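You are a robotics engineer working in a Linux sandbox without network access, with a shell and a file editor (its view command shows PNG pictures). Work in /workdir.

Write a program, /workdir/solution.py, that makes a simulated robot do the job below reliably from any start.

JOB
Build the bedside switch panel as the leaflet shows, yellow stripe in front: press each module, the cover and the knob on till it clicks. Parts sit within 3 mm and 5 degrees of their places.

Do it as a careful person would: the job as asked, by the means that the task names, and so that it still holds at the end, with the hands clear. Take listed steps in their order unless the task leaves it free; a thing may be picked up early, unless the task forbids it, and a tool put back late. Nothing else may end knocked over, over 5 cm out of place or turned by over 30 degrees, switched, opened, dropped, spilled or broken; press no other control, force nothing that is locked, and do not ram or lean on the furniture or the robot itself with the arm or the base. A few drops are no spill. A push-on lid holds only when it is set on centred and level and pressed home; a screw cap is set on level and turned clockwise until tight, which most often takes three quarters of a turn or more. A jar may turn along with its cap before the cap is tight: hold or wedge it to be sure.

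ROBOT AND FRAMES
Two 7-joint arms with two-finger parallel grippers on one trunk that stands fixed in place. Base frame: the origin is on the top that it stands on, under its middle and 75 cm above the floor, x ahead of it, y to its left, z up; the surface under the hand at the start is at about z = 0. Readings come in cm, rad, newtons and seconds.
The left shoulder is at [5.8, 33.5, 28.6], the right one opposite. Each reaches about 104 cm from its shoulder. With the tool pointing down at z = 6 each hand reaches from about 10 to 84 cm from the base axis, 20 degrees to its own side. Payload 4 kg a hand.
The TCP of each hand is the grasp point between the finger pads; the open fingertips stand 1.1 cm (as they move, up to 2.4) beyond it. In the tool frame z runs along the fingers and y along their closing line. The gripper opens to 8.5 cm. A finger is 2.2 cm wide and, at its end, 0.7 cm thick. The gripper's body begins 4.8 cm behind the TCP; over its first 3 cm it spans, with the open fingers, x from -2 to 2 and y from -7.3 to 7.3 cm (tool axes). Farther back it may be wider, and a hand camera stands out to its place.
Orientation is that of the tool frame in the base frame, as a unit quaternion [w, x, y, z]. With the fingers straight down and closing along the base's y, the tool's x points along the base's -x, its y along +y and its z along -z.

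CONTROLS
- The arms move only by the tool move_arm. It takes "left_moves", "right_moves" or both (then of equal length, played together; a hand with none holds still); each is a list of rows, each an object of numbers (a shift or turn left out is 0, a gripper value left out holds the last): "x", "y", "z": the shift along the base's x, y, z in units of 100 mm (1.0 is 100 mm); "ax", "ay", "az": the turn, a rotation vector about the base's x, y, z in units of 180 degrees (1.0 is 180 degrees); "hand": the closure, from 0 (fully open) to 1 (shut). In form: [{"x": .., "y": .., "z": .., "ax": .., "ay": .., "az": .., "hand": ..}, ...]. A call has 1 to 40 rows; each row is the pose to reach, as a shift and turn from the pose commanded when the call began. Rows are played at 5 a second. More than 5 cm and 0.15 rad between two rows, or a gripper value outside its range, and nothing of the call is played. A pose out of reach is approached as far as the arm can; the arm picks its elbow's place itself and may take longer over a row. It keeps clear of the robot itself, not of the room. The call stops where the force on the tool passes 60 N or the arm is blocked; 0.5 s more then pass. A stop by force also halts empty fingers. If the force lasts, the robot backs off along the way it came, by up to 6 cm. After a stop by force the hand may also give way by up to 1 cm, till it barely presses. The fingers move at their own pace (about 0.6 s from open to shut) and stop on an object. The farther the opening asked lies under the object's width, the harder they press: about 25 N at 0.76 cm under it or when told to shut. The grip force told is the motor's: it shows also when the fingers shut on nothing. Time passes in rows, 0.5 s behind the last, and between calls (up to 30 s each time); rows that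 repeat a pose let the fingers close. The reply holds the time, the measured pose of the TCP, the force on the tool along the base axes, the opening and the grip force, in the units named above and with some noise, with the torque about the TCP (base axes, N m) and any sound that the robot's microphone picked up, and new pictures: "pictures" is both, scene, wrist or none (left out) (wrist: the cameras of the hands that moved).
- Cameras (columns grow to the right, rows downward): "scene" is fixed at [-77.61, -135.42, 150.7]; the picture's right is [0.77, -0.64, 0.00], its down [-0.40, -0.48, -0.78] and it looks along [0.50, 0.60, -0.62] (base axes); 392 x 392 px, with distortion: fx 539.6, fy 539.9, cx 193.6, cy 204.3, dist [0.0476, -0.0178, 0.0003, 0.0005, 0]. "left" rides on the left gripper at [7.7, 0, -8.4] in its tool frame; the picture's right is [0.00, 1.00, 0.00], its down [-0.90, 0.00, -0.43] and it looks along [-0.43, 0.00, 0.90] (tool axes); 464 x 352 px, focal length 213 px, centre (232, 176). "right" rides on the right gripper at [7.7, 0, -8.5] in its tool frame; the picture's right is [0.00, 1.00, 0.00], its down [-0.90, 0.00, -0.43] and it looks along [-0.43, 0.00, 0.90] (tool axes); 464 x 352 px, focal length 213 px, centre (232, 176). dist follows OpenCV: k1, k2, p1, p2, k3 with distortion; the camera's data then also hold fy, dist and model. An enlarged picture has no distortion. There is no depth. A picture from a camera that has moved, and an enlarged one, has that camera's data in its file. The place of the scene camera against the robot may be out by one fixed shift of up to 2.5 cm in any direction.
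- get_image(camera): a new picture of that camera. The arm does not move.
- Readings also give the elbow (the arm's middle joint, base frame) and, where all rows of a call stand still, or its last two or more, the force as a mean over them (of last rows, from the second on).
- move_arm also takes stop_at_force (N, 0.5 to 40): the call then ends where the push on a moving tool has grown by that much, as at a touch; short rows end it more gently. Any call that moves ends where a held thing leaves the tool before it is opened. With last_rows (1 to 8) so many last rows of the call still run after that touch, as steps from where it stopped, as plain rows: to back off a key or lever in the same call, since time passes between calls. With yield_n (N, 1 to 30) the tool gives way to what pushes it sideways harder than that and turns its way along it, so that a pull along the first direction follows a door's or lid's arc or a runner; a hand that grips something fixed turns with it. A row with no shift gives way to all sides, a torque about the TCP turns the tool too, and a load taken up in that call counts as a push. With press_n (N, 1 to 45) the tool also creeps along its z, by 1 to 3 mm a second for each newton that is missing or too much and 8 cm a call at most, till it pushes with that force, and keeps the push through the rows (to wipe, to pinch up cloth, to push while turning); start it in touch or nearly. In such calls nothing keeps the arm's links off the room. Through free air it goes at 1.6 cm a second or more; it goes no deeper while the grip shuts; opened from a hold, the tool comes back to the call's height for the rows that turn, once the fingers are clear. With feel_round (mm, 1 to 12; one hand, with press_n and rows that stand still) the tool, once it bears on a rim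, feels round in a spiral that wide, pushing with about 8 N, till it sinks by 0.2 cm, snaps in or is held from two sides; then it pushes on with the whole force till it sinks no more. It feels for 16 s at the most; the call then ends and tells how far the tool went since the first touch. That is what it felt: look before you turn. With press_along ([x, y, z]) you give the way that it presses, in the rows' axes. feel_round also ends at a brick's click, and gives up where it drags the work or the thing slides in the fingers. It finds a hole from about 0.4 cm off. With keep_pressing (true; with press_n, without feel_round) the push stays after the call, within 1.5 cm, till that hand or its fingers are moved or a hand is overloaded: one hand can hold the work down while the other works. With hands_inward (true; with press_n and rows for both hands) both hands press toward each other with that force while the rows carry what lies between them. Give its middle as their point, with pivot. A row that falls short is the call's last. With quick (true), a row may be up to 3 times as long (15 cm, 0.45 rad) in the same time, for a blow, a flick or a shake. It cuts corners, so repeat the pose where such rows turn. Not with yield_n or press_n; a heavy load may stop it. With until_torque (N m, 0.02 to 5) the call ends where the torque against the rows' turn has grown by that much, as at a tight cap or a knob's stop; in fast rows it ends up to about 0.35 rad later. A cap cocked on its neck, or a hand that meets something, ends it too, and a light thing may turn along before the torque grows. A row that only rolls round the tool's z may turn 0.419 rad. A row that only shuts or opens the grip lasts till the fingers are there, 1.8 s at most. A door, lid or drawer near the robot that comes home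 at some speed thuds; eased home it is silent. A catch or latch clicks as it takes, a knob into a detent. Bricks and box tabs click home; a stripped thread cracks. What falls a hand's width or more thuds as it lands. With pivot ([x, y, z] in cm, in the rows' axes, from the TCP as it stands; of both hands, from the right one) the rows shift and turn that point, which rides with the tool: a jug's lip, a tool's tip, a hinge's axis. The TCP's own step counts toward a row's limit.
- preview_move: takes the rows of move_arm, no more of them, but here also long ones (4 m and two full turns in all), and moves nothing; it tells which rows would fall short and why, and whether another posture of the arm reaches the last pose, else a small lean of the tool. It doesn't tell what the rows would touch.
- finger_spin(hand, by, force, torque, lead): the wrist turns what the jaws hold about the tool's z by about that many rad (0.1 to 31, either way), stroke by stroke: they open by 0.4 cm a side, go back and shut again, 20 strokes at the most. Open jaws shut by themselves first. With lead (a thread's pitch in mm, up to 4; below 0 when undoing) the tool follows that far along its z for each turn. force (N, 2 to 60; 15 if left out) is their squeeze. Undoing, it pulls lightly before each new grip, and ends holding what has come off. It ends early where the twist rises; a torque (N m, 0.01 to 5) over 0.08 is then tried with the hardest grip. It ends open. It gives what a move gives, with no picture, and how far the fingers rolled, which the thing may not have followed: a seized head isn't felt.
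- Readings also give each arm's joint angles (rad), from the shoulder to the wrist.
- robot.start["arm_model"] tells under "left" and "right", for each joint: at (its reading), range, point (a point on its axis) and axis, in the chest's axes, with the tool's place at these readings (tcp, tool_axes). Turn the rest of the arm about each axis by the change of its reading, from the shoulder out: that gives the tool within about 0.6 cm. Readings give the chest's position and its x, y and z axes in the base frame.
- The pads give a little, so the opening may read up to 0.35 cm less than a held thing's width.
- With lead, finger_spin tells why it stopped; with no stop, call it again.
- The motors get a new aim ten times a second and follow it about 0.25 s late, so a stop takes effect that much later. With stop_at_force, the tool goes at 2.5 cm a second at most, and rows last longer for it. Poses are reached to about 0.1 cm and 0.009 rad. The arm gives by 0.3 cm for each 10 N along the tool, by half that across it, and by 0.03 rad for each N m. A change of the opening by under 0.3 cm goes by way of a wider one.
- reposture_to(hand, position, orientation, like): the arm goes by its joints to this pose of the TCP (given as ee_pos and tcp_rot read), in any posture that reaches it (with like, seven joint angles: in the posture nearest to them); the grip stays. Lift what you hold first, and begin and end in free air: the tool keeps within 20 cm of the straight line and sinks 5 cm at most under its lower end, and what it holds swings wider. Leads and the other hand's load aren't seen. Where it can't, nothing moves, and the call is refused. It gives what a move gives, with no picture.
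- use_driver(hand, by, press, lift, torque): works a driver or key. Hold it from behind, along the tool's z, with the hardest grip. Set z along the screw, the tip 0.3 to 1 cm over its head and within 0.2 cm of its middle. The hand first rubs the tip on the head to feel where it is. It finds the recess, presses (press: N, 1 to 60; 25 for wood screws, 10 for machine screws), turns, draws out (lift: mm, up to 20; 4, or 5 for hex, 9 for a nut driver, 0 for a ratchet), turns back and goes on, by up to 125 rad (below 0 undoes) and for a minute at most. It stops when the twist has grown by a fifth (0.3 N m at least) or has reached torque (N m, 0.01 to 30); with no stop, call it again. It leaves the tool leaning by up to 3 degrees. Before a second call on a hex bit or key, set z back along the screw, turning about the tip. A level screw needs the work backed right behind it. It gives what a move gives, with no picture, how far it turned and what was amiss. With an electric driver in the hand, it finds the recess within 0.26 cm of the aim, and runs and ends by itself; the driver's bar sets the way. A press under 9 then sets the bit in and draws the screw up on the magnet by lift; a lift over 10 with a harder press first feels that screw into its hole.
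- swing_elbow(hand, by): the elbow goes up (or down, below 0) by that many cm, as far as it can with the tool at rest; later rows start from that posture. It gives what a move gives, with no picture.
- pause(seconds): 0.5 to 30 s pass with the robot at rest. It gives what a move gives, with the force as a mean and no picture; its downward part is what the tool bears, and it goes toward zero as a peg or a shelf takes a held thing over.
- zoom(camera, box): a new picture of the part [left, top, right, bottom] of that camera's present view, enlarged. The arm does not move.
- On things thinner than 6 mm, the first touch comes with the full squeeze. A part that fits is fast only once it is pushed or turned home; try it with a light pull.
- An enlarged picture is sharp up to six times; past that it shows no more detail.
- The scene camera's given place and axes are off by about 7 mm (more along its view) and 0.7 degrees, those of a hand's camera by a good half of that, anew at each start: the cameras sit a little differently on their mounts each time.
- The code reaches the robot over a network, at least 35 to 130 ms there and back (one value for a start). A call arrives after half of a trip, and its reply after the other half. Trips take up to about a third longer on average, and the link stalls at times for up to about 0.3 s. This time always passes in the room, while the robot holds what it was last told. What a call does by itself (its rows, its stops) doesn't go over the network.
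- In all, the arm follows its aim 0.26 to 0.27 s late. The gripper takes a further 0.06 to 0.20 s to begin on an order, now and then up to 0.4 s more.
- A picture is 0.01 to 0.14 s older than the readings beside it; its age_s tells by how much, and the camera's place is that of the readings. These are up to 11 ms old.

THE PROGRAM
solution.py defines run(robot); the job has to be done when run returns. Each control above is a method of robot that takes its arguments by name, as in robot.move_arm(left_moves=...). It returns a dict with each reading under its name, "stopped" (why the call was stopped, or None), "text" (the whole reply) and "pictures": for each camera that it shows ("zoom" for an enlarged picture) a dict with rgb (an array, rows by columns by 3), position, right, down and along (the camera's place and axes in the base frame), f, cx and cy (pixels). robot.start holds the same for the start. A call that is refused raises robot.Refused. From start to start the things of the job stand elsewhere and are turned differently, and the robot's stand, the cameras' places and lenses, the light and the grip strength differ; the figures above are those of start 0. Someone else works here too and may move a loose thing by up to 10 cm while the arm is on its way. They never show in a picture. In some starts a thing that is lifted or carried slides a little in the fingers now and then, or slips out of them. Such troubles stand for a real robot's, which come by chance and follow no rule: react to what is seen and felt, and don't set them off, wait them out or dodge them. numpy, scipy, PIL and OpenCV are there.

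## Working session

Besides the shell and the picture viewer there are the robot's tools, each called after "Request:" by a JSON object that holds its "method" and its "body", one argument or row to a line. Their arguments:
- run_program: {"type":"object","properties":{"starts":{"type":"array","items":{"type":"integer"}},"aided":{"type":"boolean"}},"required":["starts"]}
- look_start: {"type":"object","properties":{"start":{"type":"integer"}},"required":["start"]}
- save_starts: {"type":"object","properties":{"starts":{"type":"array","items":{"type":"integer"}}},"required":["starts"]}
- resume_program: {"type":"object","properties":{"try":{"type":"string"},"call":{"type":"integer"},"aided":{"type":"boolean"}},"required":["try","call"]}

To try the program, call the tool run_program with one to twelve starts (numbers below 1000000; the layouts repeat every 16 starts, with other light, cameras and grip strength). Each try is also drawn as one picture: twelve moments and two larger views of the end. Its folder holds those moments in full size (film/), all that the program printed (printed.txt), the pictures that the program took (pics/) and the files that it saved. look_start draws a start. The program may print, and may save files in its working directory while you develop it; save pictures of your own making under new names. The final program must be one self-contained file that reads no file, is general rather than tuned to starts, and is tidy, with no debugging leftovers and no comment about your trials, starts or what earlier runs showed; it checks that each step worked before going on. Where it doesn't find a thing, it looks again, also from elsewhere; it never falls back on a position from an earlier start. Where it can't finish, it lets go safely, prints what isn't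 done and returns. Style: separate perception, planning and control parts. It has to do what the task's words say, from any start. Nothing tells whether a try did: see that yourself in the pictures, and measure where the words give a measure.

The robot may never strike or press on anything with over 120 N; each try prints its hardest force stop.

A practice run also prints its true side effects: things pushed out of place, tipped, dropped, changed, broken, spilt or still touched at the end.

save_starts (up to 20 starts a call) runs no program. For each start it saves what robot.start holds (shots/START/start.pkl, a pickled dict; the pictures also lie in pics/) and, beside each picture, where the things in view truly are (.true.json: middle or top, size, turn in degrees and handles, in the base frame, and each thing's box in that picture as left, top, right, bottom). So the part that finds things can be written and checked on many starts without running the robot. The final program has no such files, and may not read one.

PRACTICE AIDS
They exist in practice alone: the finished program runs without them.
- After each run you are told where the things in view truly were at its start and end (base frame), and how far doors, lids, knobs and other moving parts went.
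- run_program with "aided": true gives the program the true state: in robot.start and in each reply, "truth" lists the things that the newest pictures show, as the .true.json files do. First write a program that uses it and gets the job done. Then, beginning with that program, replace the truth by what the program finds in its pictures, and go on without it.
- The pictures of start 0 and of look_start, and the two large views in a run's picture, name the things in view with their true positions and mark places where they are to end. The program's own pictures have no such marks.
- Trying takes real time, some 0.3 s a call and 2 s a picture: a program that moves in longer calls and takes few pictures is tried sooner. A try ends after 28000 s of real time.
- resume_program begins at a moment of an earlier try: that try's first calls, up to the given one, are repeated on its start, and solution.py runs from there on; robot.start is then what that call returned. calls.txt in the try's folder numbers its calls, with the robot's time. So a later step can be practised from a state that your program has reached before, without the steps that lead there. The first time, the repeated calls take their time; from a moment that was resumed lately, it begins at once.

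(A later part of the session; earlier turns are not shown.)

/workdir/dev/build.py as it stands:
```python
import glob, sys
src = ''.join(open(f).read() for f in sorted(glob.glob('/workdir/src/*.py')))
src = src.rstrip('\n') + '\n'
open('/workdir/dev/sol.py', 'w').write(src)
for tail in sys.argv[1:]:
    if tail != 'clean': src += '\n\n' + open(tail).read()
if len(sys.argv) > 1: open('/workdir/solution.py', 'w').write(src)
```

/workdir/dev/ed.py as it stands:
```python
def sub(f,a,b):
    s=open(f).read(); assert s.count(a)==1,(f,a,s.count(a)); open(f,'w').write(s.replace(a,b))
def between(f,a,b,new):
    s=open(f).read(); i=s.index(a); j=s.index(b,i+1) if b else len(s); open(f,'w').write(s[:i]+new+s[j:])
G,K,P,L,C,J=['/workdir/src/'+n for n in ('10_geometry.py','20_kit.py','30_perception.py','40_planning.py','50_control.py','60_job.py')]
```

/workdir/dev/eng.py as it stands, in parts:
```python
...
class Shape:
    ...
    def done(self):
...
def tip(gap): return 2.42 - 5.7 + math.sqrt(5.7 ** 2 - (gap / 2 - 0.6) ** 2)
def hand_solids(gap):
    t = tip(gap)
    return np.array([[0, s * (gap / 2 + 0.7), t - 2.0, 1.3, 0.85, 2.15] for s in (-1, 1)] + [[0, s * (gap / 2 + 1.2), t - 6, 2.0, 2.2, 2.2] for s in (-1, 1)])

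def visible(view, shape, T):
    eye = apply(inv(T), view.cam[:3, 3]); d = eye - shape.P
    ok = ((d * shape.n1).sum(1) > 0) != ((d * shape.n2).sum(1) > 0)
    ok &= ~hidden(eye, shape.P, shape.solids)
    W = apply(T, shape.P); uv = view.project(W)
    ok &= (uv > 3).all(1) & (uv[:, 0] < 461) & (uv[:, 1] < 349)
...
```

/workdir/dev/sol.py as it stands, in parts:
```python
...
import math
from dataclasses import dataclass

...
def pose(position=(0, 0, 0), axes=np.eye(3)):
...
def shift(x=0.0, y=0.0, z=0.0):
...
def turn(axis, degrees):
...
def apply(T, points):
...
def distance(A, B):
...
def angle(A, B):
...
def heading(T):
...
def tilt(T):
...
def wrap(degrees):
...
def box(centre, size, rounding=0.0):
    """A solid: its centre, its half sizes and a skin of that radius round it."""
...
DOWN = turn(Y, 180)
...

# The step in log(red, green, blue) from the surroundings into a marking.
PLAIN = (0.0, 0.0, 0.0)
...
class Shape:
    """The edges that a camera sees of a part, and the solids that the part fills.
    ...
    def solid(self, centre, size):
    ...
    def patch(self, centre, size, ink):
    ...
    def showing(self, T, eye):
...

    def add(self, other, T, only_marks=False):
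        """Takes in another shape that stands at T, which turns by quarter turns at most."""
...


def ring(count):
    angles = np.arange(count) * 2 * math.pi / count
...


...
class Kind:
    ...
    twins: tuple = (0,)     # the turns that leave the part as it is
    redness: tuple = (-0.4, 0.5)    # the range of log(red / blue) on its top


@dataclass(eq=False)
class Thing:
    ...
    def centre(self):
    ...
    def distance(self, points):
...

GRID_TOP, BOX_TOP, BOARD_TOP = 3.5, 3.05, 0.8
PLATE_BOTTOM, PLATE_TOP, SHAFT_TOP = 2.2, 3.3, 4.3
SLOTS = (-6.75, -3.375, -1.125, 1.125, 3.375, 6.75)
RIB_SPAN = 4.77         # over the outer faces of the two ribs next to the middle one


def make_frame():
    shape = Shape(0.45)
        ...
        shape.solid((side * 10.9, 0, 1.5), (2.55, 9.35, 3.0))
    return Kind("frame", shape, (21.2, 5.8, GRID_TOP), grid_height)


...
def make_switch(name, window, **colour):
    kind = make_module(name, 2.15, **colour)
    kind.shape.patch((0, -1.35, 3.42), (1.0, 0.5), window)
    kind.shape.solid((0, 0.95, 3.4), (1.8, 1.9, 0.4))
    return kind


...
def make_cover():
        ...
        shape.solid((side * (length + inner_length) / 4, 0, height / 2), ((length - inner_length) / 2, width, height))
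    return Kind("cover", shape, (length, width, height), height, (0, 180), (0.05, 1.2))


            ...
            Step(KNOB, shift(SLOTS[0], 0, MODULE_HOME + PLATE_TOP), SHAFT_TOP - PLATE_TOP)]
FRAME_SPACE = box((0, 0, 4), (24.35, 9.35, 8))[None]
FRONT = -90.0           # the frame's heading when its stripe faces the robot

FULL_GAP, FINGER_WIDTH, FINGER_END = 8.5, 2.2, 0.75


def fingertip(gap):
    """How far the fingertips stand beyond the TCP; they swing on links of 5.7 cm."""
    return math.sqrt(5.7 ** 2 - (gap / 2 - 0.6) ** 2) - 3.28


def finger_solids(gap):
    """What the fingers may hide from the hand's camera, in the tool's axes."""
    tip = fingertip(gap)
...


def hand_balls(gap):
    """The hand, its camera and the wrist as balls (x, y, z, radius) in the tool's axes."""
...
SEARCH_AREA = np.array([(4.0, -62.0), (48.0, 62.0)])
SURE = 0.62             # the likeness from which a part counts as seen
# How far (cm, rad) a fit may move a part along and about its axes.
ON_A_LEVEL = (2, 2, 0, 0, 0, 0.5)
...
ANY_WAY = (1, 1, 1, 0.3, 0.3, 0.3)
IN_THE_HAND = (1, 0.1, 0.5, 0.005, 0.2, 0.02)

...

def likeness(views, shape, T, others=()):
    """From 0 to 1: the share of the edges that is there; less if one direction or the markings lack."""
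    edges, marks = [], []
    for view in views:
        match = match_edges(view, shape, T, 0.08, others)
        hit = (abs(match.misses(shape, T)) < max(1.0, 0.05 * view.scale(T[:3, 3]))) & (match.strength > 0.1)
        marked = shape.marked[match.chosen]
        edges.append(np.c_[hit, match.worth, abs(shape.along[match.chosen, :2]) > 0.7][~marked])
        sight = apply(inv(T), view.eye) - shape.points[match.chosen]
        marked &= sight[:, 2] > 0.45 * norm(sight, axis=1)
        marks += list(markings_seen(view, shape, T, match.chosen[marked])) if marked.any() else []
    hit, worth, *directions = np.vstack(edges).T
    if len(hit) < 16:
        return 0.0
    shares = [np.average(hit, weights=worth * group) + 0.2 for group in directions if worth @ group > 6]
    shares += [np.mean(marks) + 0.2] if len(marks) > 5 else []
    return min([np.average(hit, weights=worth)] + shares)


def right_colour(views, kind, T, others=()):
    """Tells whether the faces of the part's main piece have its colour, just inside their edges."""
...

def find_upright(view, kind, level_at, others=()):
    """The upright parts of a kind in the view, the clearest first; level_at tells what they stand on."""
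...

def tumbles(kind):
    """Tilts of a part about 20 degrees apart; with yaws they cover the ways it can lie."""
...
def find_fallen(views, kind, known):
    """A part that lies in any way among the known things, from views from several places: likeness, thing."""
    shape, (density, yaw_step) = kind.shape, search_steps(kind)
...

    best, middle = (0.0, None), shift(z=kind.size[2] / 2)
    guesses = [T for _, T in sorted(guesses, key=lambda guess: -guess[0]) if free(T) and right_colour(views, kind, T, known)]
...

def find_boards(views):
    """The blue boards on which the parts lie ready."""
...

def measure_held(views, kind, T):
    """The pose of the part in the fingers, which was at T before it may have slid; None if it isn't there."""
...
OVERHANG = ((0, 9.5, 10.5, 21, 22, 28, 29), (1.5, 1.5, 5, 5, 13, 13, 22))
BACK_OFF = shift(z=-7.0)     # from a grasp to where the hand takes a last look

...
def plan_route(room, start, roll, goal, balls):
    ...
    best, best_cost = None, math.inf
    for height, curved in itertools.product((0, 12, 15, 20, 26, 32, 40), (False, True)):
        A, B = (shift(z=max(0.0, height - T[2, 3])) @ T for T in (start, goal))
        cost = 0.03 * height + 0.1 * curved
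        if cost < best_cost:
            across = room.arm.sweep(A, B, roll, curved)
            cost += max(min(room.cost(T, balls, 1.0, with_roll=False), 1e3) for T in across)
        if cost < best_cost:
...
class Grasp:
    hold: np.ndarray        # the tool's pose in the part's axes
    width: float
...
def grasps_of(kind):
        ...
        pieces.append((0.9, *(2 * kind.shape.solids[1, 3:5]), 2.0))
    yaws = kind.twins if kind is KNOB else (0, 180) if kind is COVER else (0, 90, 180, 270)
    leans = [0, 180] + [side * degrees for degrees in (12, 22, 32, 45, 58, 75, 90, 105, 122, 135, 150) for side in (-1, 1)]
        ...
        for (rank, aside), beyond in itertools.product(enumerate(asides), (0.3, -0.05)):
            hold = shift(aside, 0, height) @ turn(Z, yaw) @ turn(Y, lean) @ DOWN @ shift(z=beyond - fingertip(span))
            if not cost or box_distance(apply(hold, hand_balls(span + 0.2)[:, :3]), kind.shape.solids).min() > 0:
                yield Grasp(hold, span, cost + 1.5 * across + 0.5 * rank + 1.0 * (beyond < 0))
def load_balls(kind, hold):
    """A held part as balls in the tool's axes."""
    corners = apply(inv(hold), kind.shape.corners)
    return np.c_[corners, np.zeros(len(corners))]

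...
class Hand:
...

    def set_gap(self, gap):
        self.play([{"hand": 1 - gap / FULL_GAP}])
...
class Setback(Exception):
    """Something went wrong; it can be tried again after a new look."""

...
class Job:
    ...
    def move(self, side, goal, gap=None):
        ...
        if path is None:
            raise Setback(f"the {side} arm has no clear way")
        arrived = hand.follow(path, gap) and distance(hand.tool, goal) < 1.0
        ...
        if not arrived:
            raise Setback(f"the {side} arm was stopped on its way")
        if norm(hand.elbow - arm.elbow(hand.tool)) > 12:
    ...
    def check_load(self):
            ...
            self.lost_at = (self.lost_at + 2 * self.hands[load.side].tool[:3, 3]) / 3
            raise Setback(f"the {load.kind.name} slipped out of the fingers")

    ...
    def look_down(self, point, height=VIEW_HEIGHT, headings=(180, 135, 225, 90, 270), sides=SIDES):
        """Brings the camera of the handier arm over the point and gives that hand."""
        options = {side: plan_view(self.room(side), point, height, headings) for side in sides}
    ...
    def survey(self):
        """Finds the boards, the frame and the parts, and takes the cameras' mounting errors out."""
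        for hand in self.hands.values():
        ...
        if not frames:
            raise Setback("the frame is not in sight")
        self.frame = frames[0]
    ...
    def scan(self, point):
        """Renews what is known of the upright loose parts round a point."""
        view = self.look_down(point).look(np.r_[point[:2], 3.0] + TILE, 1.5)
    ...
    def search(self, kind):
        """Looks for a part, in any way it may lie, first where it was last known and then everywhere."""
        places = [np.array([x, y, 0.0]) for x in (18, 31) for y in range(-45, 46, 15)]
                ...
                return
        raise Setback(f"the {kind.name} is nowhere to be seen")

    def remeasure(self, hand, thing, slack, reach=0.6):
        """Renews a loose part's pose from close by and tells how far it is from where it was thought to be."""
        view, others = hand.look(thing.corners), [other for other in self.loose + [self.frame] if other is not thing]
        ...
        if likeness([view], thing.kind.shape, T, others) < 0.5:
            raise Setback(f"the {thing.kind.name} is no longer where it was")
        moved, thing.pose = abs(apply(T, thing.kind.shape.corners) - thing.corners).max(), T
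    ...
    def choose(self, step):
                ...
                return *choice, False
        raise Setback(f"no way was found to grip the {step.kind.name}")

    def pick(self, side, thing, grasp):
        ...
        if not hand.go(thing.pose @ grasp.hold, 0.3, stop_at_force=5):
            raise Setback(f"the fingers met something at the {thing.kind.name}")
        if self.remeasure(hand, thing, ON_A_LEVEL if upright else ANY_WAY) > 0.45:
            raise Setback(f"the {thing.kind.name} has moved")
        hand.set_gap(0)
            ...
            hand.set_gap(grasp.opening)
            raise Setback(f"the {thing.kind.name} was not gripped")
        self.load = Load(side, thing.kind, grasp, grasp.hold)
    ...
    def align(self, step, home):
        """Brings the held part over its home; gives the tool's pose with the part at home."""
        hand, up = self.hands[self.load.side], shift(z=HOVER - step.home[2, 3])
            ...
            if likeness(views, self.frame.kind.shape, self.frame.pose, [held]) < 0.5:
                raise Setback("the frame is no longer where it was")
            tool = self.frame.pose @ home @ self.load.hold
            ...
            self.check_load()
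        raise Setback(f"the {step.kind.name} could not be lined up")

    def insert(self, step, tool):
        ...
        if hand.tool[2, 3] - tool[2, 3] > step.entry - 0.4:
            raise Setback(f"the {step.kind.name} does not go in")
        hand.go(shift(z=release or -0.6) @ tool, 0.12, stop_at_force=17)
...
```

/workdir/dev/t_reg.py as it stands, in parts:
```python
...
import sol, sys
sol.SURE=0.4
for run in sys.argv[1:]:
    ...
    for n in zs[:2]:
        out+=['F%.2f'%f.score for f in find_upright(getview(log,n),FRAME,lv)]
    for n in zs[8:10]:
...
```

View /workdir/view/a.png

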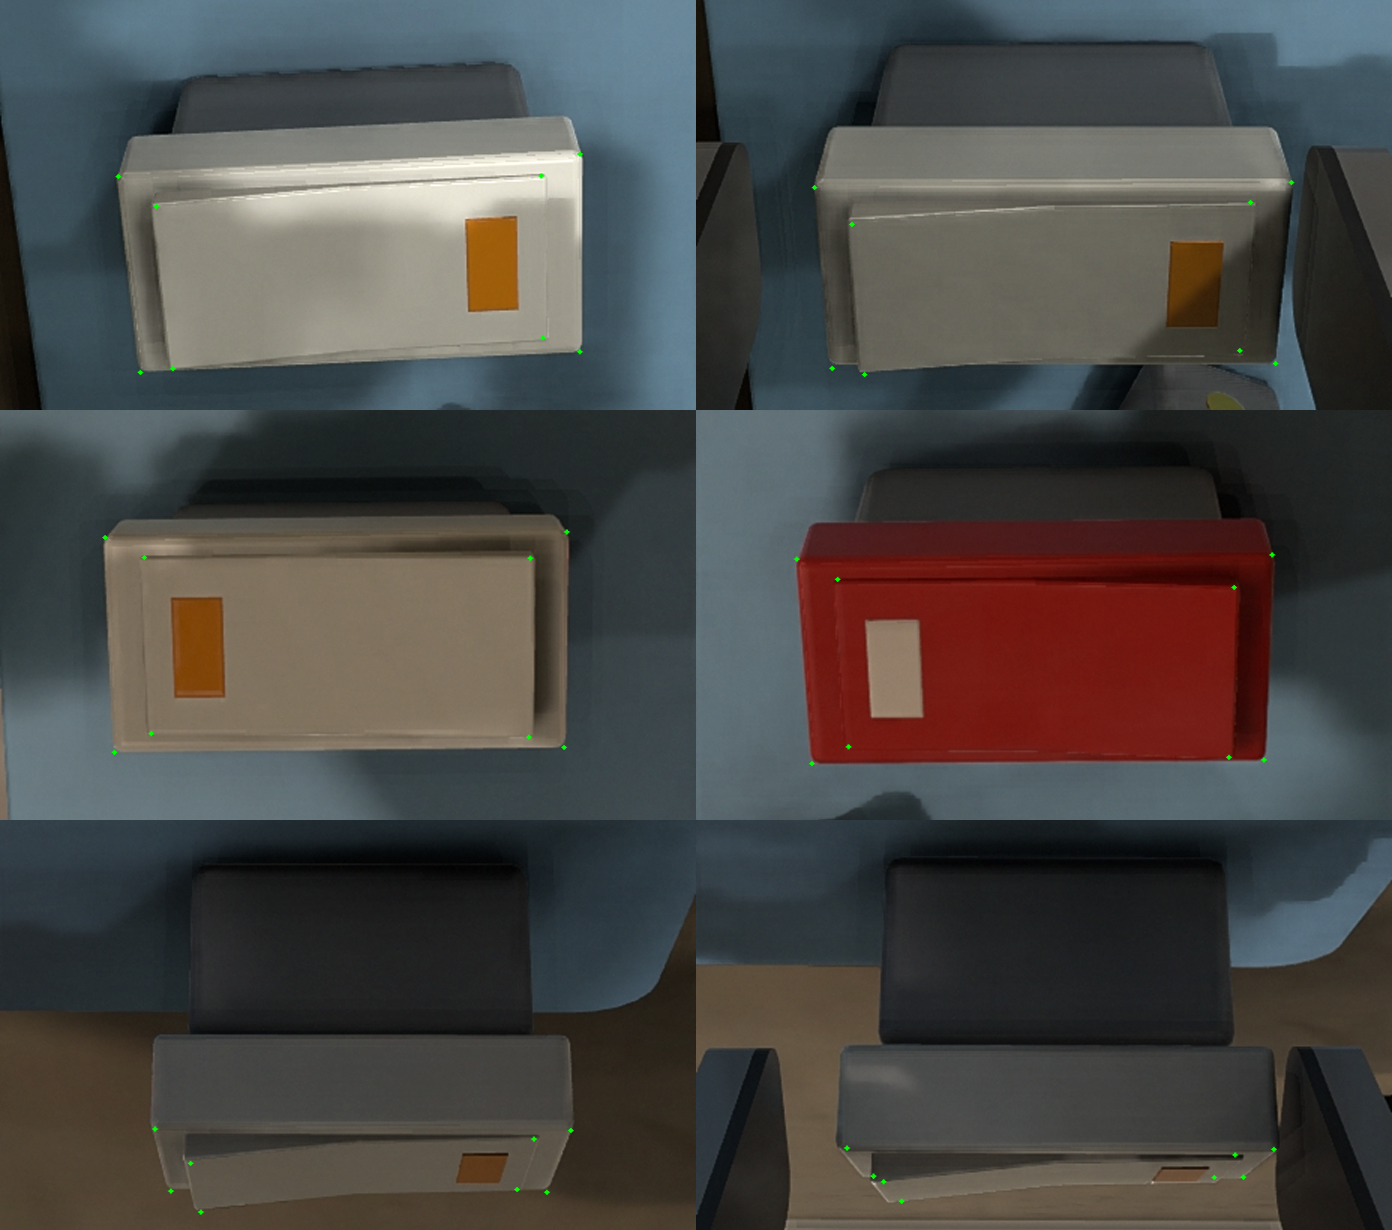

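```bash
cd /workdir/dev; export OMP_NUM_THREADS=1; python3 - <<'E'
from ed import *
# ---- kit
sub(K,'''    kind.shape.patch((0, -1.35, 3.42), (1.0, 0.5), window)
    kind.shape.solid((0, 0.95, 3.4), (1.8, 1.9, 0.4))
''','''    kind.shape.patch((0, -1.35, 3.42), (1.0, 0.5), window)
    kind.shape.solid((0, 0.95, 3.4), (1.8, 1.9, 0.4))
''')
sub(K,'''    redness: tuple = (-0.4, 0.5)    # the range of log(red / blue) on its top
''','''    redness: tuple = (-0.4, 0.5)    # the range of log(red / blue) on its top
    level: float = BOARD_TOP        # the height at which it lies ready
''')
sub(K,'''GRID_TOP, BOX_TOP, BOARD_TOP = 3.5, 3.05, 0.8
PLATE_BOTTOM, PLATE_TOP, SHAFT_TOP = 2.2, 3.3, 4.3
SLOTS = (-6.75, -3.375, -1.125, 1.125, 3.375, 6.75)
RIB_SPAN = 4.77         # over the outer faces of the two ribs next to the middle one


''','')
sub(K,'''# The step in log(red''','''GRID_TOP, BOX_TOP, BOARD_TOP, RAIL_TOP = 3.5, 3.05, 0.8, 1.6
PLATE_BOTTOM, PLATE_TOP, SHAFT_TOP = 2.2, 3.3, 4.3
SLOTS = (-6.75, -3.375, -1.125, 1.125, 3.375, 6.75)
RIB_SPAN = 4.77         # over the outer faces of the two ribs next to the middle one

# The step in log(red''')
sub(K,'(21.2, 5.8, GRID_TOP), grid_height)','(21.2, 5.8, GRID_TOP), grid_height, level=0.0)')
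sub(K,'(0, 180), (0.05, 1.2))','(0, 180), (0.05, 1.2), RAIL_TOP)')
between(K,'    def add(self, other','def ring(','''    def add(self, other, T):
        """Takes in another shape that stands at T, which turns by quarter turns at most."""
        edges, solids = other.edges.copy(), other.solids
        edges[:, :15] = (edges[:, :15].reshape(-1, 3) @ T[:3, :3].T).reshape(-1, 15)
        edges[:, :3] += T[:3, 3]
        solids = np.c_[apply(T, solids[:, :3]), solids[:, 3:6] @ abs(T[:3, :3]).T, solids[:, 6]]
        self.edges, self.solids = np.vstack([self.edges, edges]), np.vstack([self.solids, solids])
        return self


''')
sub(K,'''FRAME_SPACE = box((0, 0, 4), (24.35, 9.35, 8))[None]
FRONT = -90.0           # the frame's heading when its stripe faces the robot

''','''FRONT = -90.0           # the frame's heading when its stripe faces the robot


def panel(steps):
    """The frame with the parts of these steps on it."""
    shape = Shape(FRAME.shape.spacing).add(FRAME.shape, np.eye(4))
    for step in steps:
        shape.add(step.kind.shape, step.home)
    return replace(FRAME, shape=shape)


''')
sub(G,'from dataclasses import dataclass','from dataclasses import dataclass, replace')
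between(K,'def finger_solids','def hand_balls','''def hand_solids(gap):
    """What of the fingers and the palm may hide things from the hand's camera, in the tool's axes."""
    tip = fingertip(gap)
    fingers = [box((0, side * (gap / 2 + out), tip - back), size) for side in (-1, 1)
               for out, back, size in ((0.7, 2.0, (2.6, 1.7, 4.3)), (1.2, 6.0, (4.0, 4.4, 4.4)))]
    return np.array(fingers + [box((0, 0, -6.2), (4.2, 8.0, 3.0))])


''')
# ---- perception
sub(P,'finger_solids(','hand_solids(')
sub(P,'''IN_THE_HAND = (''','''IN_THE_PANEL = (0.1, 0.1, 0.5, 0.05, 0.05, 0.03)
IN_THE_HAND = (''')
between(P,'def likeness(','def right_colour(','''def likeness(views, shape, T, others=()):
    """From 0 to 1: the share of the edges that is there; less if one direction or the markings lack."""
    edges, marks = [], []
    for view in views:
        match, scale = match_edges(view, shape, T, 0.08, others), view.scale(T[:3, 3])
        hit = (abs(match.misses(shape, T)) < max(1.0, 0.05 * scale)) & (match.strength > 0.1)
        marked, sight = shape.marked[match.chosen], apply(inv(T), view.eye) - shape.points[match.chosen]
        plain = marked & (sight[:, 2] > 0.4 * norm(sight, axis=1))
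        worth = np.where(marked, 1.5 * (plain & (shape.depth[match.chosen, 0] * scale > 2.5)), match.worth)
        edges.append(np.c_[hit, worth, abs(shape.along[match.chosen, :2]) > 0.7])
        marks += list(markings_seen(view, shape, T, match.chosen[plain])) if plain.any() else []
    hit, worth, *directions = np.vstack(edges).T
    if worth.sum() < 12:
        return 0.0
    shares = [np.average(hit, weights=worth * group) + 0.2 for group in directions if worth @ group > 6]
    shares += [np.mean(marks) + 0.2] if len(marks) > 5 else []
    return min([np.average(hit, weights=worth)] + shares)


''')
between(P,'def find_upright(','def tumbles(','''def find_upright(view, kind, boards=(), others=()):
    """The parts of a kind that stand upright on a board or on the table, the clearest first."""
    shape, top, (density, yaw_step) = kind.shape, kind.size[2], search_steps(kind)
    chosen, _ = shape.showing(np.eye(4), 1e3 * Z)
    chosen = chosen[abs(shape.points[chosen, 2] - top) < 0.5]
    edges, found = EdgeMap(view, kind.level + top, density), []
    yaws = np.arange(0, 360 / len(kind.twins), yaw_step)
    for _, place, yaw in edges.peaks(shape.points[chosen], shape.along[chosen], yaws, 8):
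        if all(board.distance([np.r_[place[:2], BOARD_TOP / 2]])[0] > 0 for board in boards):
            ray = view.eye - place
            place = place - kind.level * ray / ray[2]
        for extra, reach in itertools.product(look_alikes(kind), (0.45, 0.25)):
            T = pose(place - top * Z) @ turn(Z, yaw + extra)
            T = fit([view], shape, T, ANY_HEIGHT if kind is COVER else ON_A_LEVEL, reach, others)
            if view.contains(view.project(T[:3, 3])) and right_colour([view], kind, T, others):
                found.append(Thing(kind, T, likeness([view], shape, T, others)))
    return clearest([thing for thing in found if thing.score > LIKELY])


def track_frame(views, frame, others=()):
    """The frame where it fits the views best: near its old pose, or anywhere in the first view."""
    def refit(T):
        T = fit(views, frame.kind.shape, T, ON_A_LEVEL, others=others)
        return Thing(frame.kind, T, likeness(views, frame.kind.shape, T, others))

    options = [refit(frame.pose)]
    if options[0].score < 0.75:
        options += [refit(thing.pose) for thing in find_upright(views[0], frame.kind, others=others)]
    return clearest(options)[0]


''')
sub(P,'''SURE = 0.62             # the likeness from which a part counts as seen
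''','''LIKELY, SURE = 0.5, 0.62    # the likeness that is worth a closer look, and the one that settles it
''')
sub(P,'''    """A part that lies in any way among the known things, from views from several places: likeness, thing."""''',
'''    """Parts of a kind that lie in any way among the known things, from views from several places."""''')
between(P,'    best, middle = (0.0, None), shift','def find_boards','''    found, middle = [], shift(z=kind.size[2] / 2)
    guesses = [T for _, T in sorted(guesses, key=lambda guess: -guess[0]) if free(T) and right_colour(views, kind, T, known)]
    for T in guesses[:24]:
        for reach in (0.5, 0.3):
            T = fit(views, shape, T, ANY_WAY, reach, known, T @ middle)
        for T in [T @ turn(Z, extra) for extra in look_alikes(kind) if free(T)]:
            found.append(Thing(kind, T, likeness(views, shape, T, known)))
    return clearest([thing for thing in found if thing.score > LIKELY])


''')
between(P,'def measure_held(',None,'''def measure_held(views, held):
    """The part in the fingers as it is seen; it was held as given, but may have slid."""
    shape, pivot = held.kind.shape, views[0].tool @ shift(z=fingertip(views[0].gap) - 0.4)
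    best, best_merit = None, -math.inf
    for x, z, degrees in itertools.product((0, -0.6, 0.6), (0, 0.5), (0, -14, 14, -28, 28)):
        T = pivot @ shift(x, 0, z) @ turn(Y, degrees) @ inv(pivot) @ held.pose
        T = fit(views, shape, T, IN_THE_HAND, 0.3, pivot=pivot)
        seen = Thing(held.kind, T, likeness(views, shape, T))
        merit = seen.score - 0.08 * norm(seen.centre - held.centre) - 0.004 * angle(T, held.pose)
        if merit > best_merit:
            best, best_merit = seen, merit
        if best_merit > 0.82:
            break
    return best


def measure_placed(views, step, frame):
    """The part of a step as it is seen in its place on the frame, at home or standing higher."""
    poses = [fit(views, step.kind.shape, frame.pose @ shift(z=lift) @ step.home, IN_THE_PANEL, 0.25, [frame])
             for lift in np.arange(0, step.entry + 0.1, 0.45)]
    return clearest([Thing(step.kind, T, likeness(views, step.kind.shape, T, [frame])) for T in poses])[0]


''')
# ---- planning
sub(L,'''BACK_OFF = shift''','''HOVER = 6.3                 # the height from which a hand or its load clears all parts
BACK_OFF = shift''')
sub(L,'''    for height, curved in itertools.product((0, 12, 15, 20, 26, 32, 40), (False, True)):
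        A, B = (shift(z=max(0.0, height - T[2, 3])) @ T for T in (start, goal))
''','''    lowest = [(apply(T, balls[:, :3])[:, 2] - balls[:, 3]).min() for T in (start, goal)]
    for height, curved in itertools.product((HOVER, 8, 11, 16, 22, 28, 36), (False, True)):
        A, B = (shift(z=max(0.0, height - low)) @ T for T, low in zip((start, goal), lowest))
''')
sub(L,'cost += max(min(room.cost(T, balls, 1.0, with_roll=False), 1e3) for T in across)','cost += max(min(room.cost(T, balls, 0.6, with_roll=False), 1e3) for T in across)')
sub(L,'''            hold = shift(aside, 0, height) @ turn(Z, yaw) @ turn(Y, lean) @ DOWN @ shift(z=beyond - fingertip(span))
''','''            hold = shift(aside, 0, height) @ turn(Z, yaw) @ shift(toward_camera) @ turn(Y, lean) @ DOWN
            hold = hold @ shift(z=beyond - fingertip(span))
''')
sub(L,'''    yaws = kind.twins if kind is KNOB''','''    toward_camera = -1.5 if kind is COVER else 0.0      # brings the cover's end into the picture
    yaws = kind.twins if kind is KNOB''')
sub(L,'''    corners = apply(inv(hold), kind.shape.corners)
    return np.c_[corners, np.zeros(len(corners))]''','''    points = apply(inv(hold), np.vstack([kind.shape.corners, kind.shape.points[::6]]))
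    return np.c_[points, np.zeros(len(points))]''')
# ---- control
sub(C,'''    def set_gap(self, gap):''','''    def feel_in(self, force):
        """Presses down and feels round for the hole."""
        self.play([{}] * 3, press_n=force, press_along=[0, 0, -1], feel_round=3)

    def set_gap(self, gap):''')
E
cat > ../src/60_job.py <<'E'
# ======================================================================================
# The job
# ======================================================================================

VIEW_HEIGHT = 28.0
TILE = np.array([(-8.5, -11.5, 0), (8.5, 11.5, 0)])     # what one enlarged picture covers
PATIENCE = 14           # attempts at one step


class Setback(Exception):
    """Something went wrong; it can be tried again after a new look."""


@dataclass(eq=False)
class Load:
    side: str
    kind: Kind
    grasp: Grasp
    hold: np.ndarray        # the tool's pose in the part's axes, as last seen
    home: np.ndarray        # where it is to go, in the frame's axes
    attempts: int = 0


class Job:
    def __init__(self, robot):
        self.robot = robot
        self.hands = {side: Hand(robot, side) for side in SIDES}
        self.arms = {side: Arm(robot.start, side) for side in SIDES}
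        self.border = np.array([(1.0, 0, -60), (0, 1.0, -60), (0, -1.0, -60)])
        self.frame, self.boards, self.loose, self.done = None, [], [], []
        self.refuted = []       # things that were not there on a closer look
        self.load = None
        self.lost_at = None     # near where the part in work was last known, if it is not known now

    @property
    def clicks(self):
        return sum(hand.clicks for hand in self.hands.values())

    # ---- moving about ----------------------------------------------------------------

    def room(self, side, *without):
        things = self.boards + self.loose + ([self.frame] if self.frame else [])
        other = self.arms[SIDES[side == "left"]]
        return Room(self.arms[side], other, self.border, [thing for thing in things if thing not in without])

    def move(self, side, goal, gap=None):
        hand, arm = self.hands[side], self.arms[side]
        balls = hand_balls(max(hand.gap, gap or 0))
        if self.load and self.load.side == side:
            balls, gap = np.vstack([balls, load_balls(self.load.kind, self.load.hold)]), None
        path = plan_route(self.room(side), hand.tool, hand.roll, goal, balls)
        if path is None:
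            raise Setback(f"the {side} arm has no clear way")
        arrived = hand.follow(path, gap) and distance(hand.tool, goal) < 1.0
        self.check_load()
        if not arrived:
            raise Setback(f"the {side} arm was stopped on its way")
        if norm(hand.elbow - arm.elbow(hand.tool)) > 12:
            hand.lift_elbow()

    def park(self, side):
        if distance(self.hands[side].tool, self.arms[side].parking()) > 2:
            self.move(side, self.arms[side].parking(), FULL_GAP)

    def travel(self, side, goal, gap=None):
        self.park(SIDES[side == "left"])
        self.move(side, goal, gap)

    def check_load(self):
        if self.load and self.hands[self.load.side].gap < self.load.grasp.width - 0.6:
            load, self.load = self.load, None
            self.lost_at = (self.lost_at + 2 * self.hands[load.side].tool[:3, 3]) / 3
            raise Setback(f"the {load.kind.name} slipped out of the fingers")

    def persist(self, action, *arguments, attempts=PATIENCE):
        """Repeats an action until it ends without a setback; False if it never does."""
        for _ in range(attempts):
            try:
                action(*arguments)
                return True
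            except (Setback, self.robot.Refused) as setback:
                print(f"Setback: {setback}.")
                for hand in self.hands.values():
                    if hand.tool[2, 3] < 10 and not self.load:
                        hand.go(hand.tool @ BACK_OFF, 1.5)
        return False

    # ---- looking ---------------------------------------------------------------------

    def look_down(self, point, height=VIEW_HEIGHT, headings=(180, 135, 225, 90, 270), sides=SIDES):
        """Brings the camera of the handier arm over the point and gives that hand."""
        options = {side: plan_view(self.room(side), point, height, headings) for side in sides}
        side = min(options, key=lambda side: options[side][0] + norm(self.hands[side].tool[:2, 3] - point[:2]) / 20)
        self.travel(side, options[side][1], FULL_GAP)
        return self.hands[side]

    def survey(self):
        """Finds the boards, the frame and the parts, and takes the cameras' mounting errors out."""
        for hand in self.hands.values():
            if hand.tool[2, 3] < 33:
                hand.rise(34 - hand.tool[2, 3], 3.0)
        for side in SIDES:
            self.park(side)
        views, frames = [], []
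        for x, y in ((26, -12), (26, 12), (18, 0), (33, 0), (22, -25), (22, 25)):
            views.append(self.look_down(np.array([x, y]), 31.0, sides=[SIDES[y < 0]]).look())
            frames = clearest(frames + find_upright(views[-1], FRAME))
            if frames and len(views) > 1:
                break
        else:
            raise Setback("the frame is not in sight")
        self.boards, self.frame = find_boards(views), frames[0]
        self.border = work_border(self.boards + [self.frame])
        for side in SIDES:
            self.calibrate(side)
        for board in sorted(self.boards, key=lambda board: board.centre[1]):
            self.scan(board.centre)

    def calibrate(self, side):
        views = [self.look_down(self.frame.centre, 17.0, (yaw, yaw + 25, yaw - 25), [side]).look(self.frame.corners)
                 for yaw in (90, 180, 270)]
        correction, T = calibrate(views, self.frame.pose)
        if min(likeness([view], FRAME.shape, T) for view in views) < SURE:
            raise Setback("the frame did not stay where it was")
        self.hands[side].correction, self.frame.pose = correction, T

    def renew_frame(self, views, others=()):
        frame = track_frame(views, self.frame, others)
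        if frame.score < SURE:
            self.frame.score = 0.0
            raise Setback("the frame is no longer where it was")
        self.frame = frame

    def find_frame(self):
        """Looks for the frame from above its last place, and then from round about."""
        for offset in ((0, 0), (4, 12), (4, -12), (-6, 0), (10, 0)):
            spot = np.clip(self.frame.centre[:2] + offset, (16, -30), (34, 30))
            frame = track_frame([self.look_down(spot).look()], self.frame)
            if frame.score > LIKELY:
                self.frame = frame
                self.border = work_border(self.boards + [frame])
                return
        raise Setback("the frame is not in sight")

    def credit(self, thing):
        """How clearly a thing was seen, less what a closer look has refuted in that place."""
        return thing.score - 0.1 * sum(old.kind is thing.kind and norm(old.centre - thing.centre) < 1.5 for old in self.refuted)

    def in_stock(self, kind):
        """The loose parts of a kind that were seen most clearly, no more than are still needed."""
        things = sorted((thing for thing in self.loose if thing.kind is kind), key=self.credit, reverse=True)
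        return things[:sum(step.kind is kind for step in LEAFLET[len(self.done):])]

    def scan(self, point):
        """Renews what is known of the upright loose parts round a point."""
        view = self.look_down(point).look(np.r_[point[:2], 3.0] + TILE, 1.5)
        kinds = dict.fromkeys(step.kind for step in LEAFLET[len(self.done):])
        seen = [thing for kind in kinds for thing in find_upright(view, kind, self.boards, [self.frame])
                if self.credit(thing) > SURE and not thing.overlaps(self.frame)]
        unseen = [thing for thing in self.loose if not view.contains(view.project(thing.corners)).all()]
        self.loose = clearest(seen + unseen)
        return view

    def search(self, kind):
        """Looks for a part, in any way it may lie, first where it was last known and then everywhere."""
        places = [np.array([x, y, 0.0]) for x in (18, 31) for y in range(-45, 46, 15)]
        if self.lost_at is not None:
            places = [self.lost_at] + sorted(places, key=lambda place: norm(place - self.lost_at))
        needed, fallen = sum(step.kind is kind for step in LEAFLET[len(self.done):]), []
        for count, place in enumerate(places):
            views = [self.scan(place)]
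            if len(self.in_stock(kind)) == needed:
                return
            views += [self.look_down(place + offset).look(np.r_[place[:2], 3.0] + TILE, 1.5)
                      for offset in ((5, 11, 0), (5, -11, 0))]
            fallen = sorted(fallen + find_fallen(views, kind, self.loose + [self.frame]), key=self.credit, reverse=True)
            if fallen and self.credit(fallen[0]) > max(0.72 - 0.04 * count, LIKELY):
                self.loose.append(fallen[0])
                return
        if not self.in_stock(kind):
            raise Setback(f"the {kind.name} is nowhere to be seen")

    def remeasure(self, hand, thing, slack):
        """Renews a loose part's pose from close by and tells how far it is from where it was thought to be."""
        view, others = hand.look(thing.corners), self.loose + [self.frame]
        poses = [fit([view], thing.kind.shape, thing.pose, slack, reach, others) for reach in (0.6, 0.3)]
        seen = clearest([Thing(thing.kind, T, likeness([view], thing.kind.shape, T, others)) for T in poses])[0]
        if seen.score < SURE:
            self.refuted.append(thing)
            raise Setback(f"the {thing.kind.name} is no longer where it was")
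        moved, thing.pose = abs(seen.corners - thing.corners).max(), seen.pose
        return moved

    def look_at_place(self, step):
        """The part of a step if it stands in its place, at home or higher, seen from two sides."""
        place = Thing(step.kind, self.frame.pose @ step.home)
        views = []
        for headings in ((90, 115, 135), (270, 245, 225)):
            hand = self.look_down(place.centre, 15.0, headings)
            views += [hand.look(), hand.look(place.corners, 2.0)]
        self.renew_frame(views, [place])
        seen = measure_placed(views, step, self.frame)
        return seen if seen.score > SURE and right_colour(views, step.kind, seen.pose, [self.frame]) else None

    def at_home(self, step, thing):
        home = self.frame.pose @ step.home
        return thing is not None and distance(thing.pose, home) < 0.3 and angle(thing.pose, home) < 4

    # ---- the frame -------------------------------------------------------------------

    def face_frame(self):
        """Turns the frame's stripe to the robot, and draws the frame out to where the hands can work on it."""
        if self.frame.score < LIKELY:
            self.find_frame()
        if abs(wrap(heading(self.frame.pose) - FRONT)) < 8 and self.frame.pose[0, 3] > 18:
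            return
        spot = plan_turning_spot(self.room("left", self.frame), self.frame)
        options = {side: plan_frame_grasp(self.room(side, self.frame), self.frame, spot) for side in SIDES}
        side = min(options, key=lambda side: options[side][0])
        hand, (_, hold, (start, *stations)) = self.hands[side], options[side]

        def look():
            self.renew_frame([hand.look()])
            if distance(self.frame.pose, start) > 1.0:
                raise Setback("the frame has moved")

        self.travel(side, start @ hold @ BACK_OFF, RIB_SPAN + 1.1)
        look()
        hand.go(shift(z=2) @ self.frame.pose @ hold)
        if not hand.go(self.frame.pose @ hold, 0.3, stop_at_force=6):
            raise Setback("the fingers met something at the frame")
        look()
        hand.set_gap(0)
        if abs(hand.gap - RIB_SPAN) < 0.4:
            over, turned = (shift(z=1.0) @ T @ hold for T in stations)
            (hand.rise(1.0, 0.3) and hand.go(over, 1.0) and hand.follow(self.arms[side].sweep(over, turned, hand.roll, False))
             and hand.rise(-1.0, 0.3))
            held = hand.tool @ inv(hold)
            self.frame.pose = shift(*held[:2, 3]) @ turn(Z, heading(held))
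        hand.set_gap(RIB_SPAN + 1.1)
        hand.rise(8)
        self.renew_frame([hand.look()])
        if abs(wrap(heading(self.frame.pose) - FRONT)) > 8 or self.frame.pose[0, 3] < 18:
            raise Setback("the frame did not come along")

    # ---- taking a part up and putting it down ----------------------------------------

    def best_grasp(self, things, goals, play):
        options = [(math.inf, None, None, None, None)]
        for thing, side in itertools.product(things, SIDES if goals else ()):
            cost, grasp, goal = plan_grasp(self.room(side, thing), thing, goals, play, self.hands[side].tool)
            options.append((cost + norm(self.arms[side].shoulder - thing.centre) / 100, side, thing, grasp, goal))
        return min(options, key=lambda option: option[0])

    def fetch(self, step):
        """Takes up a part of the step's kind so that it can be set in; one that lies badly is set upright first."""
        for _ in range(4):
            if not self.in_stock(step.kind) or self.lost_at is not None:
                self.search(step.kind)
            things = self.in_stock(step.kind)
            homes = [self.frame.pose @ step.home @ turn(Z, twin) for twin in step.kind.twins]
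            cost, *choice = self.best_grasp([thing for thing in things if tilt(thing.pose) < 40], homes, step.entry - 0.7)
            if cost < 12:
                return self.pick(*choice)
            for lies in ([np.eye(4)], [turn(axis, degrees) for axis in (X, Y) for degrees in (-90, 90)]):
                cost, *choice = min((self.best_grasp([thing], plan_rests(self.room("left", thing), self.boards, thing.kind, lie), 0.3)
                                     for thing in things for lie in lies), key=lambda option: option[0])
                if cost < 15:
                    break
            else:
                self.refuted += things
                self.loose = [thing for thing in self.loose if thing not in things]
                self.lost_at = things[0].centre
                break
            self.pick(*choice)
            self.set_down(choice[-1])
        raise Setback(f"no way was found to grip the {step.kind.name}")

    def pick(self, side, thing, grasp, goal):
        hand, upright = self.hands[side], tilt(thing.pose) < 2
        self.travel(side, thing.pose @ grasp.hold @ BACK_OFF, grasp.opening)
        self.loose.remove(thing)
        self.lost_at = thing.centre
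        self.remeasure(hand, thing, ANY_HEIGHT if upright else ANY_WAY)
        hand.go(thing.pose @ grasp.hold @ shift(z=-2.5))
        if not hand.go(thing.pose @ grasp.hold, 0.3, stop_at_force=5):
            raise Setback(f"the fingers met something at the {thing.kind.name}")
        if self.remeasure(hand, thing, ANY_HEIGHT if upright else ANY_WAY) > 0.45:
            raise Setback(f"the {thing.kind.name} has moved")
        hand.set_gap(0)
        if abs(hand.gap - grasp.width) > 0.4:
            hand.set_gap(grasp.opening)
            raise Setback(f"the {thing.kind.name} was not gripped")
        self.load = Load(side, thing.kind, grasp, grasp.hold, inv(self.frame.pose) @ goal)

    def look_at_load(self, target):
        """Renews how the part sits in the fingers, if it is seen; gives it and the views, which also show the target."""
        hand, kind = self.hands[self.load.side], self.load.kind
        held = Thing(kind, hand.tool @ inv(self.load.hold))
        views = [hand.look(), hand.look(np.vstack([held.corners, Thing(kind, target).corners]))]
        held = measure_held(views, held)
        if held.score > LIKELY:
            self.load.hold = inv(held.pose) @ hand.tool
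        return held, views

    def let_go(self):
        load, self.load = self.load, None
        hand = self.hands[load.side]
        self.lost_at = Thing(load.kind, hand.tool @ inv(load.hold)).centre
        hand.set_gap(load.grasp.opening)
        hand.go(hand.tool @ BACK_OFF, 1.5)

    def set_down(self, rest):
        hand = self.hands[self.load.side]
        self.travel(self.load.side, shift(z=3.0) @ rest @ self.load.hold)
        self.look_at_load(rest)
        hand.go(shift(z=2.0) @ rest @ self.load.hold, 1.0)
        hand.go(shift(z=-1.0) @ rest @ self.load.hold, 0.15, stop_at_force=3)
        self.let_go()

    def put_back(self):
        room, load = self.room(self.load.side), self.load
        rests = plan_rests(room, self.boards, load.kind, np.eye(4))
        if not rests:
            raise Setback(f"there is no room to put the {load.kind.name} down")
        self.set_down(min(rests, key=lambda rest: room.cost(rest @ load.hold, hand_balls(load.grasp.opening), 0.3)))

    # ---- one step of the leaflet -----------------------------------------------------

    def align(self, step):
        """Brings the held part over its home; gives the tool's pose with the part at home."""
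        load, up = self.load, shift(z=HOVER - step.home[2, 3])
        hand = self.hands[load.side]
        for _ in range(5):
            self.travel(load.side, up @ self.frame.pose @ load.home @ load.hold)
            held, views = self.look_at_load(self.frame.pose @ load.home)
            if held.score < LIKELY:
                raise Setback(f"the {step.kind.name} is not seen in the fingers")
            self.renew_frame(views, [held])
            tool = self.frame.pose @ load.home @ load.hold
            if distance(up @ tool, hand.tool) < 0.5 and angle(tool, hand.tool) < 3:
                return tool
        raise Setback(f"the {step.kind.name} could not be lined up")

    def insert(self, step):
        """Sets the held part into its place, pushes it as far as the fingers can go and lets go."""
        self.load.attempts += 1
        hand, tool, clicks = self.hands[self.load.side], self.align(step), self.clicks
        release = release_height(self.room(self.load.side), tool, self.load.grasp)

        def stuck():
            self.check_load()
            return self.clicks == clicks and hand.tool[2, 3] - tool[2, 3] > step.entry - 0.4

        hand.settle(shift(z=step.entry + 0.4) @ tool)
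        self.check_load()
        hand.go(shift(z=max(release, step.entry - 0.9)) @ tool, 0.12, stop_at_force=9)
        if stuck() and self.load.attempts > 1:
            hand.feel_in(10)
        if stuck():
            raise Setback(f"the {step.kind.name} does not go in")
        if self.clicks == clicks:
            hand.rise(tool[2, 3] + (release or -0.6) - hand.tool[2, 3], 0.12, stop_at_force=17)
        self.let_go()
        return hand

    def press(self, step):
        """Presses the part on with the fingertips; tells whether its top was then felt at the height of its home."""
        heights = []
        for x in (-9.9, 9.9) if step.kind is COVER else (0.0,):
            spot, gap = self.frame.pose @ step.home @ shift(x, 0, step.kind.size[2]), 2.0 if step.kind is FAN else 0.0
            options = {side: plan_press(self.room(side), spot, gap, self.hands[side].tool) for side in SIDES}
            side = min(options, key=lambda side: options[side][0] + distance(self.hands[side].tool, spot) / 60)
            hand, tool = self.hands[side], options[side][1]
            self.travel(side, shift(z=step.entry + 1.5) @ tool, gap)
            touched = not hand.go(shift(z=-1.2) @ tool, 0.15, stop_at_force=24)
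            heights.append(hand.tool[2, 3] - tool[2, 3] if touched else -math.inf)
            hand.rise(5)
        return max(map(abs, heights)) < 0.3

    def mount(self, step, clicks):
        """Does what is left to do of a step; clicks is how many had been heard before it."""
        if self.load and self.load.attempts > 2:
            self.put_back()
        if not self.load and self.frame.score < LIKELY:
            self.find_frame()
        placed = None
        if not self.load and self.lost_at is not None and self.frame.distance([self.lost_at])[0] < 6:
            placed = self.look_at_place(step)
        if not placed:
            if not self.load:
                self.fetch(step)
            hand = self.insert(step)
            views = [hand.look(), hand.look(Thing(step.kind, self.frame.pose @ step.home).corners, 2.0)]
            placed = measure_placed(views, step, self.frame)
            self.renew_frame(views, [placed])
            placed = measure_placed(views, step, self.frame)
            if placed.score < SURE:
                raise Setback(f"the {step.kind.name} is not seen in its place")
        if self.clicks == clicks or not self.at_home(step, placed):
            felt_home = self.press(step)
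            if not (felt_home or self.clicks > clicks) or not self.at_home(step, self.look_at_place(step)):
                raise Setback(f"the {step.kind.name} has not clicked home")

    def withdraw(self):
        """Puts down what is still held and takes both hands away."""
        if self.load and not self.persist(self.put_back, attempts=2) and self.load:
            self.hands[self.load.side].rise(-self.hands[self.load.side].tool[2, 3], 0.3, stop_at_force=3)
            self.let_go()
        for side in sorted(SIDES, key=lambda side: self.hands[side].tool[2, 3]):
            self.persist(self.park, side, attempts=3)

    def run(self):
        if self.persist(self.survey, attempts=4):
            if not self.persist(self.face_frame, attempts=6):
                print("Not done: turning the frame's stripe to the front.")
            for step in LEAFLET:
                self.lost_at = None
                if not self.persist(self.mount, step, self.clicks):
                    break
                self.done.append(step)
                self.frame.kind = panel(self.done)
        self.withdraw()
        left = [step.kind.name for step in LEAFLET[len(self.done):]]
        print(f"Not done: {', '.join(left)}." if left else "The panel is built.")


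def run(robot):
    Job(robot).run()
E
cat > tail_rec.py <<'E'
import pickle, traceback, time
class Recorder:
    def __init__(self, robot):
        self._r, self.start, self.Refused, self.log, self.notes = robot, robot.start, robot.Refused, [('start', {}, robot.start)], []
    def note(self, *a):
        self.notes.append(f'[{len(self.log) - 1}] ' + ' '.join(str(x) for x in a))
    def __getattr__(self, name):
        def call(**kw):
            r = getattr(self._r, name)(**kw)
            self.log.append((name, kw, r))
            if r.get('stopped') or r.get('heard') or ('out of reach' in r.get('text', '') and name != 'swing_elbow'):
                s = 'left' if ('left_moves' in kw or kw.get('hand') == 'left') else 'right'
                self.note('    ', r.get(s + "_ee_pos"), f'F={r.get(s + "_wrist_force")} gap={r.get(s + "_finger_gap")}', r.get('heard') or '', (r.get('stopped') or '')[30:75], 'REACH' * ('out of reach' in r['text']))
            return r
        return call
def _d(x):
    if isinstance(x, (str, bool)): return x
    if isinstance(x, Step): return x.kind.name[:5]
    if isinstance(x, Thing): return f'{x.kind.name[:5]}@{np.round(x.pose[:3, 3], 2)},{heading(x.pose):.0f},{tilt(x.pose):.0f},s{x.score:.2f}'
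    if isinstance(x, Grasp): return f'g(w={x.width:.2f},c={x.cost:.1f},lean={180 - tilt(x.hold):.0f})'
    if isinstance(x, Kind): return x.name[:5]
    if isinstance(x, (tuple, list)): return ' '.join(str(_d(y)) for y in x)
    return ''
def _trace(name):
    f = getattr(Job, name)
    def g(self, *a, **k):
        if name in ('pick', 'press', 'search', 'set_down', 'find_frame', 'put_back'): self.robot.note(name, _d(a))
        try:
            r = f(self, *a, **k)
        except Setback as e:
            if not getattr(e, 'told', 0): self.robot.note('SETBACK', e); e.told = 1
            raise
        if name in ('look_at_place', 'look_at_load', 'press'): self.robot.note(' ', name, '->', _d(r))
        if name in ('search', 'survey'): self.robot.note(' ', name, '->', _d(self.loose))
        if name == 'renew_frame': self.robot.note('   frame', _d(self.frame))
        if name == 'remeasure': self.robot.note('   re', _d(a[1]), round(r, 2))
        return r
    setattr(Job, name, g)
for _n in ('pick', 'press', 'search', 'set_down', 'find_frame', 'put_back', 'look_at_place', 'look_at_load', 'renew_frame', 'remeasure', 'survey', 'mount', 'face_frame'):
    _trace(_n)
_mp = measure_placed
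def measure_placed(views, step, frame):
    r = _mp(views, step, frame); _REC.note('   placed', _d(Thing(r.kind, inv(frame.pose @ step.home) @ r.pose, r.score))); return r
_run = run
def run(robot):
    global _REC
    _REC = rec = Recorder(robot); t0 = time.process_time()
    try:
        _run(rec)
    except Exception:
        rec.note(traceback.format_exc()); print(traceback.format_exc()[-400:])
    print('calls', len(rec.log), 'pictures', sum(n == 'zoom' for n, _, _ in rec.log), 'cpu', round(time.process_time() - t0))
    open('notes.txt', 'w').write('\n'.join(rec.notes) + '\n')
    for _, _, r in rec.log[1:]:
        for p in r.get('pictures', {}).values():
            p['png'] = cv2.imencode('.png', p.pop('rgb'))[1]
    pickle.dump(rec.log, open('log.pkl', 'wb'))
E
python3 build.py tail_rec.py; python3 -m pyflakes sol.py 2>/dev/null; cat > t3.py <<'E'
from tools import *
log=show.load('10:0'); corr,F=corrections(log)
for n in (40,58,64,83,100,103,124,150):
    V=[getview(log,n+k,corr) for k in (0,1)]; v=V[1]
    tip=apply(v.tool,[0,0,2]); t=min([t for t in truth(v.truth) if t.kind is not FRAME],key=lambda t:norm(t.centre-tip))
    t0=time.time(); th=measure_held(V,t); P=th.pose
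    print(n,t.kind.name,t.c,t.tilt,apply(P,[0,0,HALF[t.kind]]),round(tilt(P),1),round(th.score,2),round(time.time()-t0,1))
E
python3 t3.py; sed -i 's/FRAME,lv/FRAME/; s/k,lv)/k,B)/; s/sol.SURE/sol.LIKELY/' t_reg.py; python3 t_reg.py 10:0 10:6 & python3 t_reg.py 10:12 10:10; wait
```

```text
40 fan module [24.8, 6.4, 8.4] 1 [24.8   6.45  8.39] 0.4 0.93 0.0
58 light module [24.7, 3.0, 8.1] 1 [24.86  3.05  8.07] 1.8 0.88 0.0
64 light module [24.6, 3.1, 8.2] 2 [24.72  3.18  8.19] 0.2 0.89 0.0
83 light module [24.9, 1.0, 8.2] 1 [24.88  0.93  8.08] 0.6 0.92 0.0
100 privacy module [24.7, -1.4, 7.9] 1 [24.71 -1.44  7.87] 0.5 0.92 0.0
103 privacy module [24.5, -1.2, 8.4] 1 [24.57 -1.29  8.23] 1.4 0.92 0.0
124 charger module [24.6, -3.5, 7.9] 0 [24.6  -3.49  7.91] 0.3 0.97 0.0
150 three pin module [24.5, -7.0, 7.9] 1 [24.65 -6.94  7.94] 0.1 0.83 1.0
10:0 F0.86 F0.77 thr0.96 x-thr0.57 cov0.94 kno0.93 fan0.95 lig0.94 lig0.92 pri0.87 cha0.95 16s
10:6 F0.83 F0.65 thr0.95 cov0.94 kno0.96 fan0.96 lig0.94 lig0.90 pri0.79 cha0.97 14s
10:12 F0.74 F0.73 thr0.94 cov0.94 cov0.94 kno0.89 fan0.98 lig0.90 lig0.88 pri0.83 cha0.95 15s
10:10 F0.50 F0.66 x-fan0.57 thr0.92 cov0.95 kno0.90 fan0.96 FALSE-fan0.43 lig0.99 lig0.94 pri0.84 cha0.93 x-kno0.56 16s
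```

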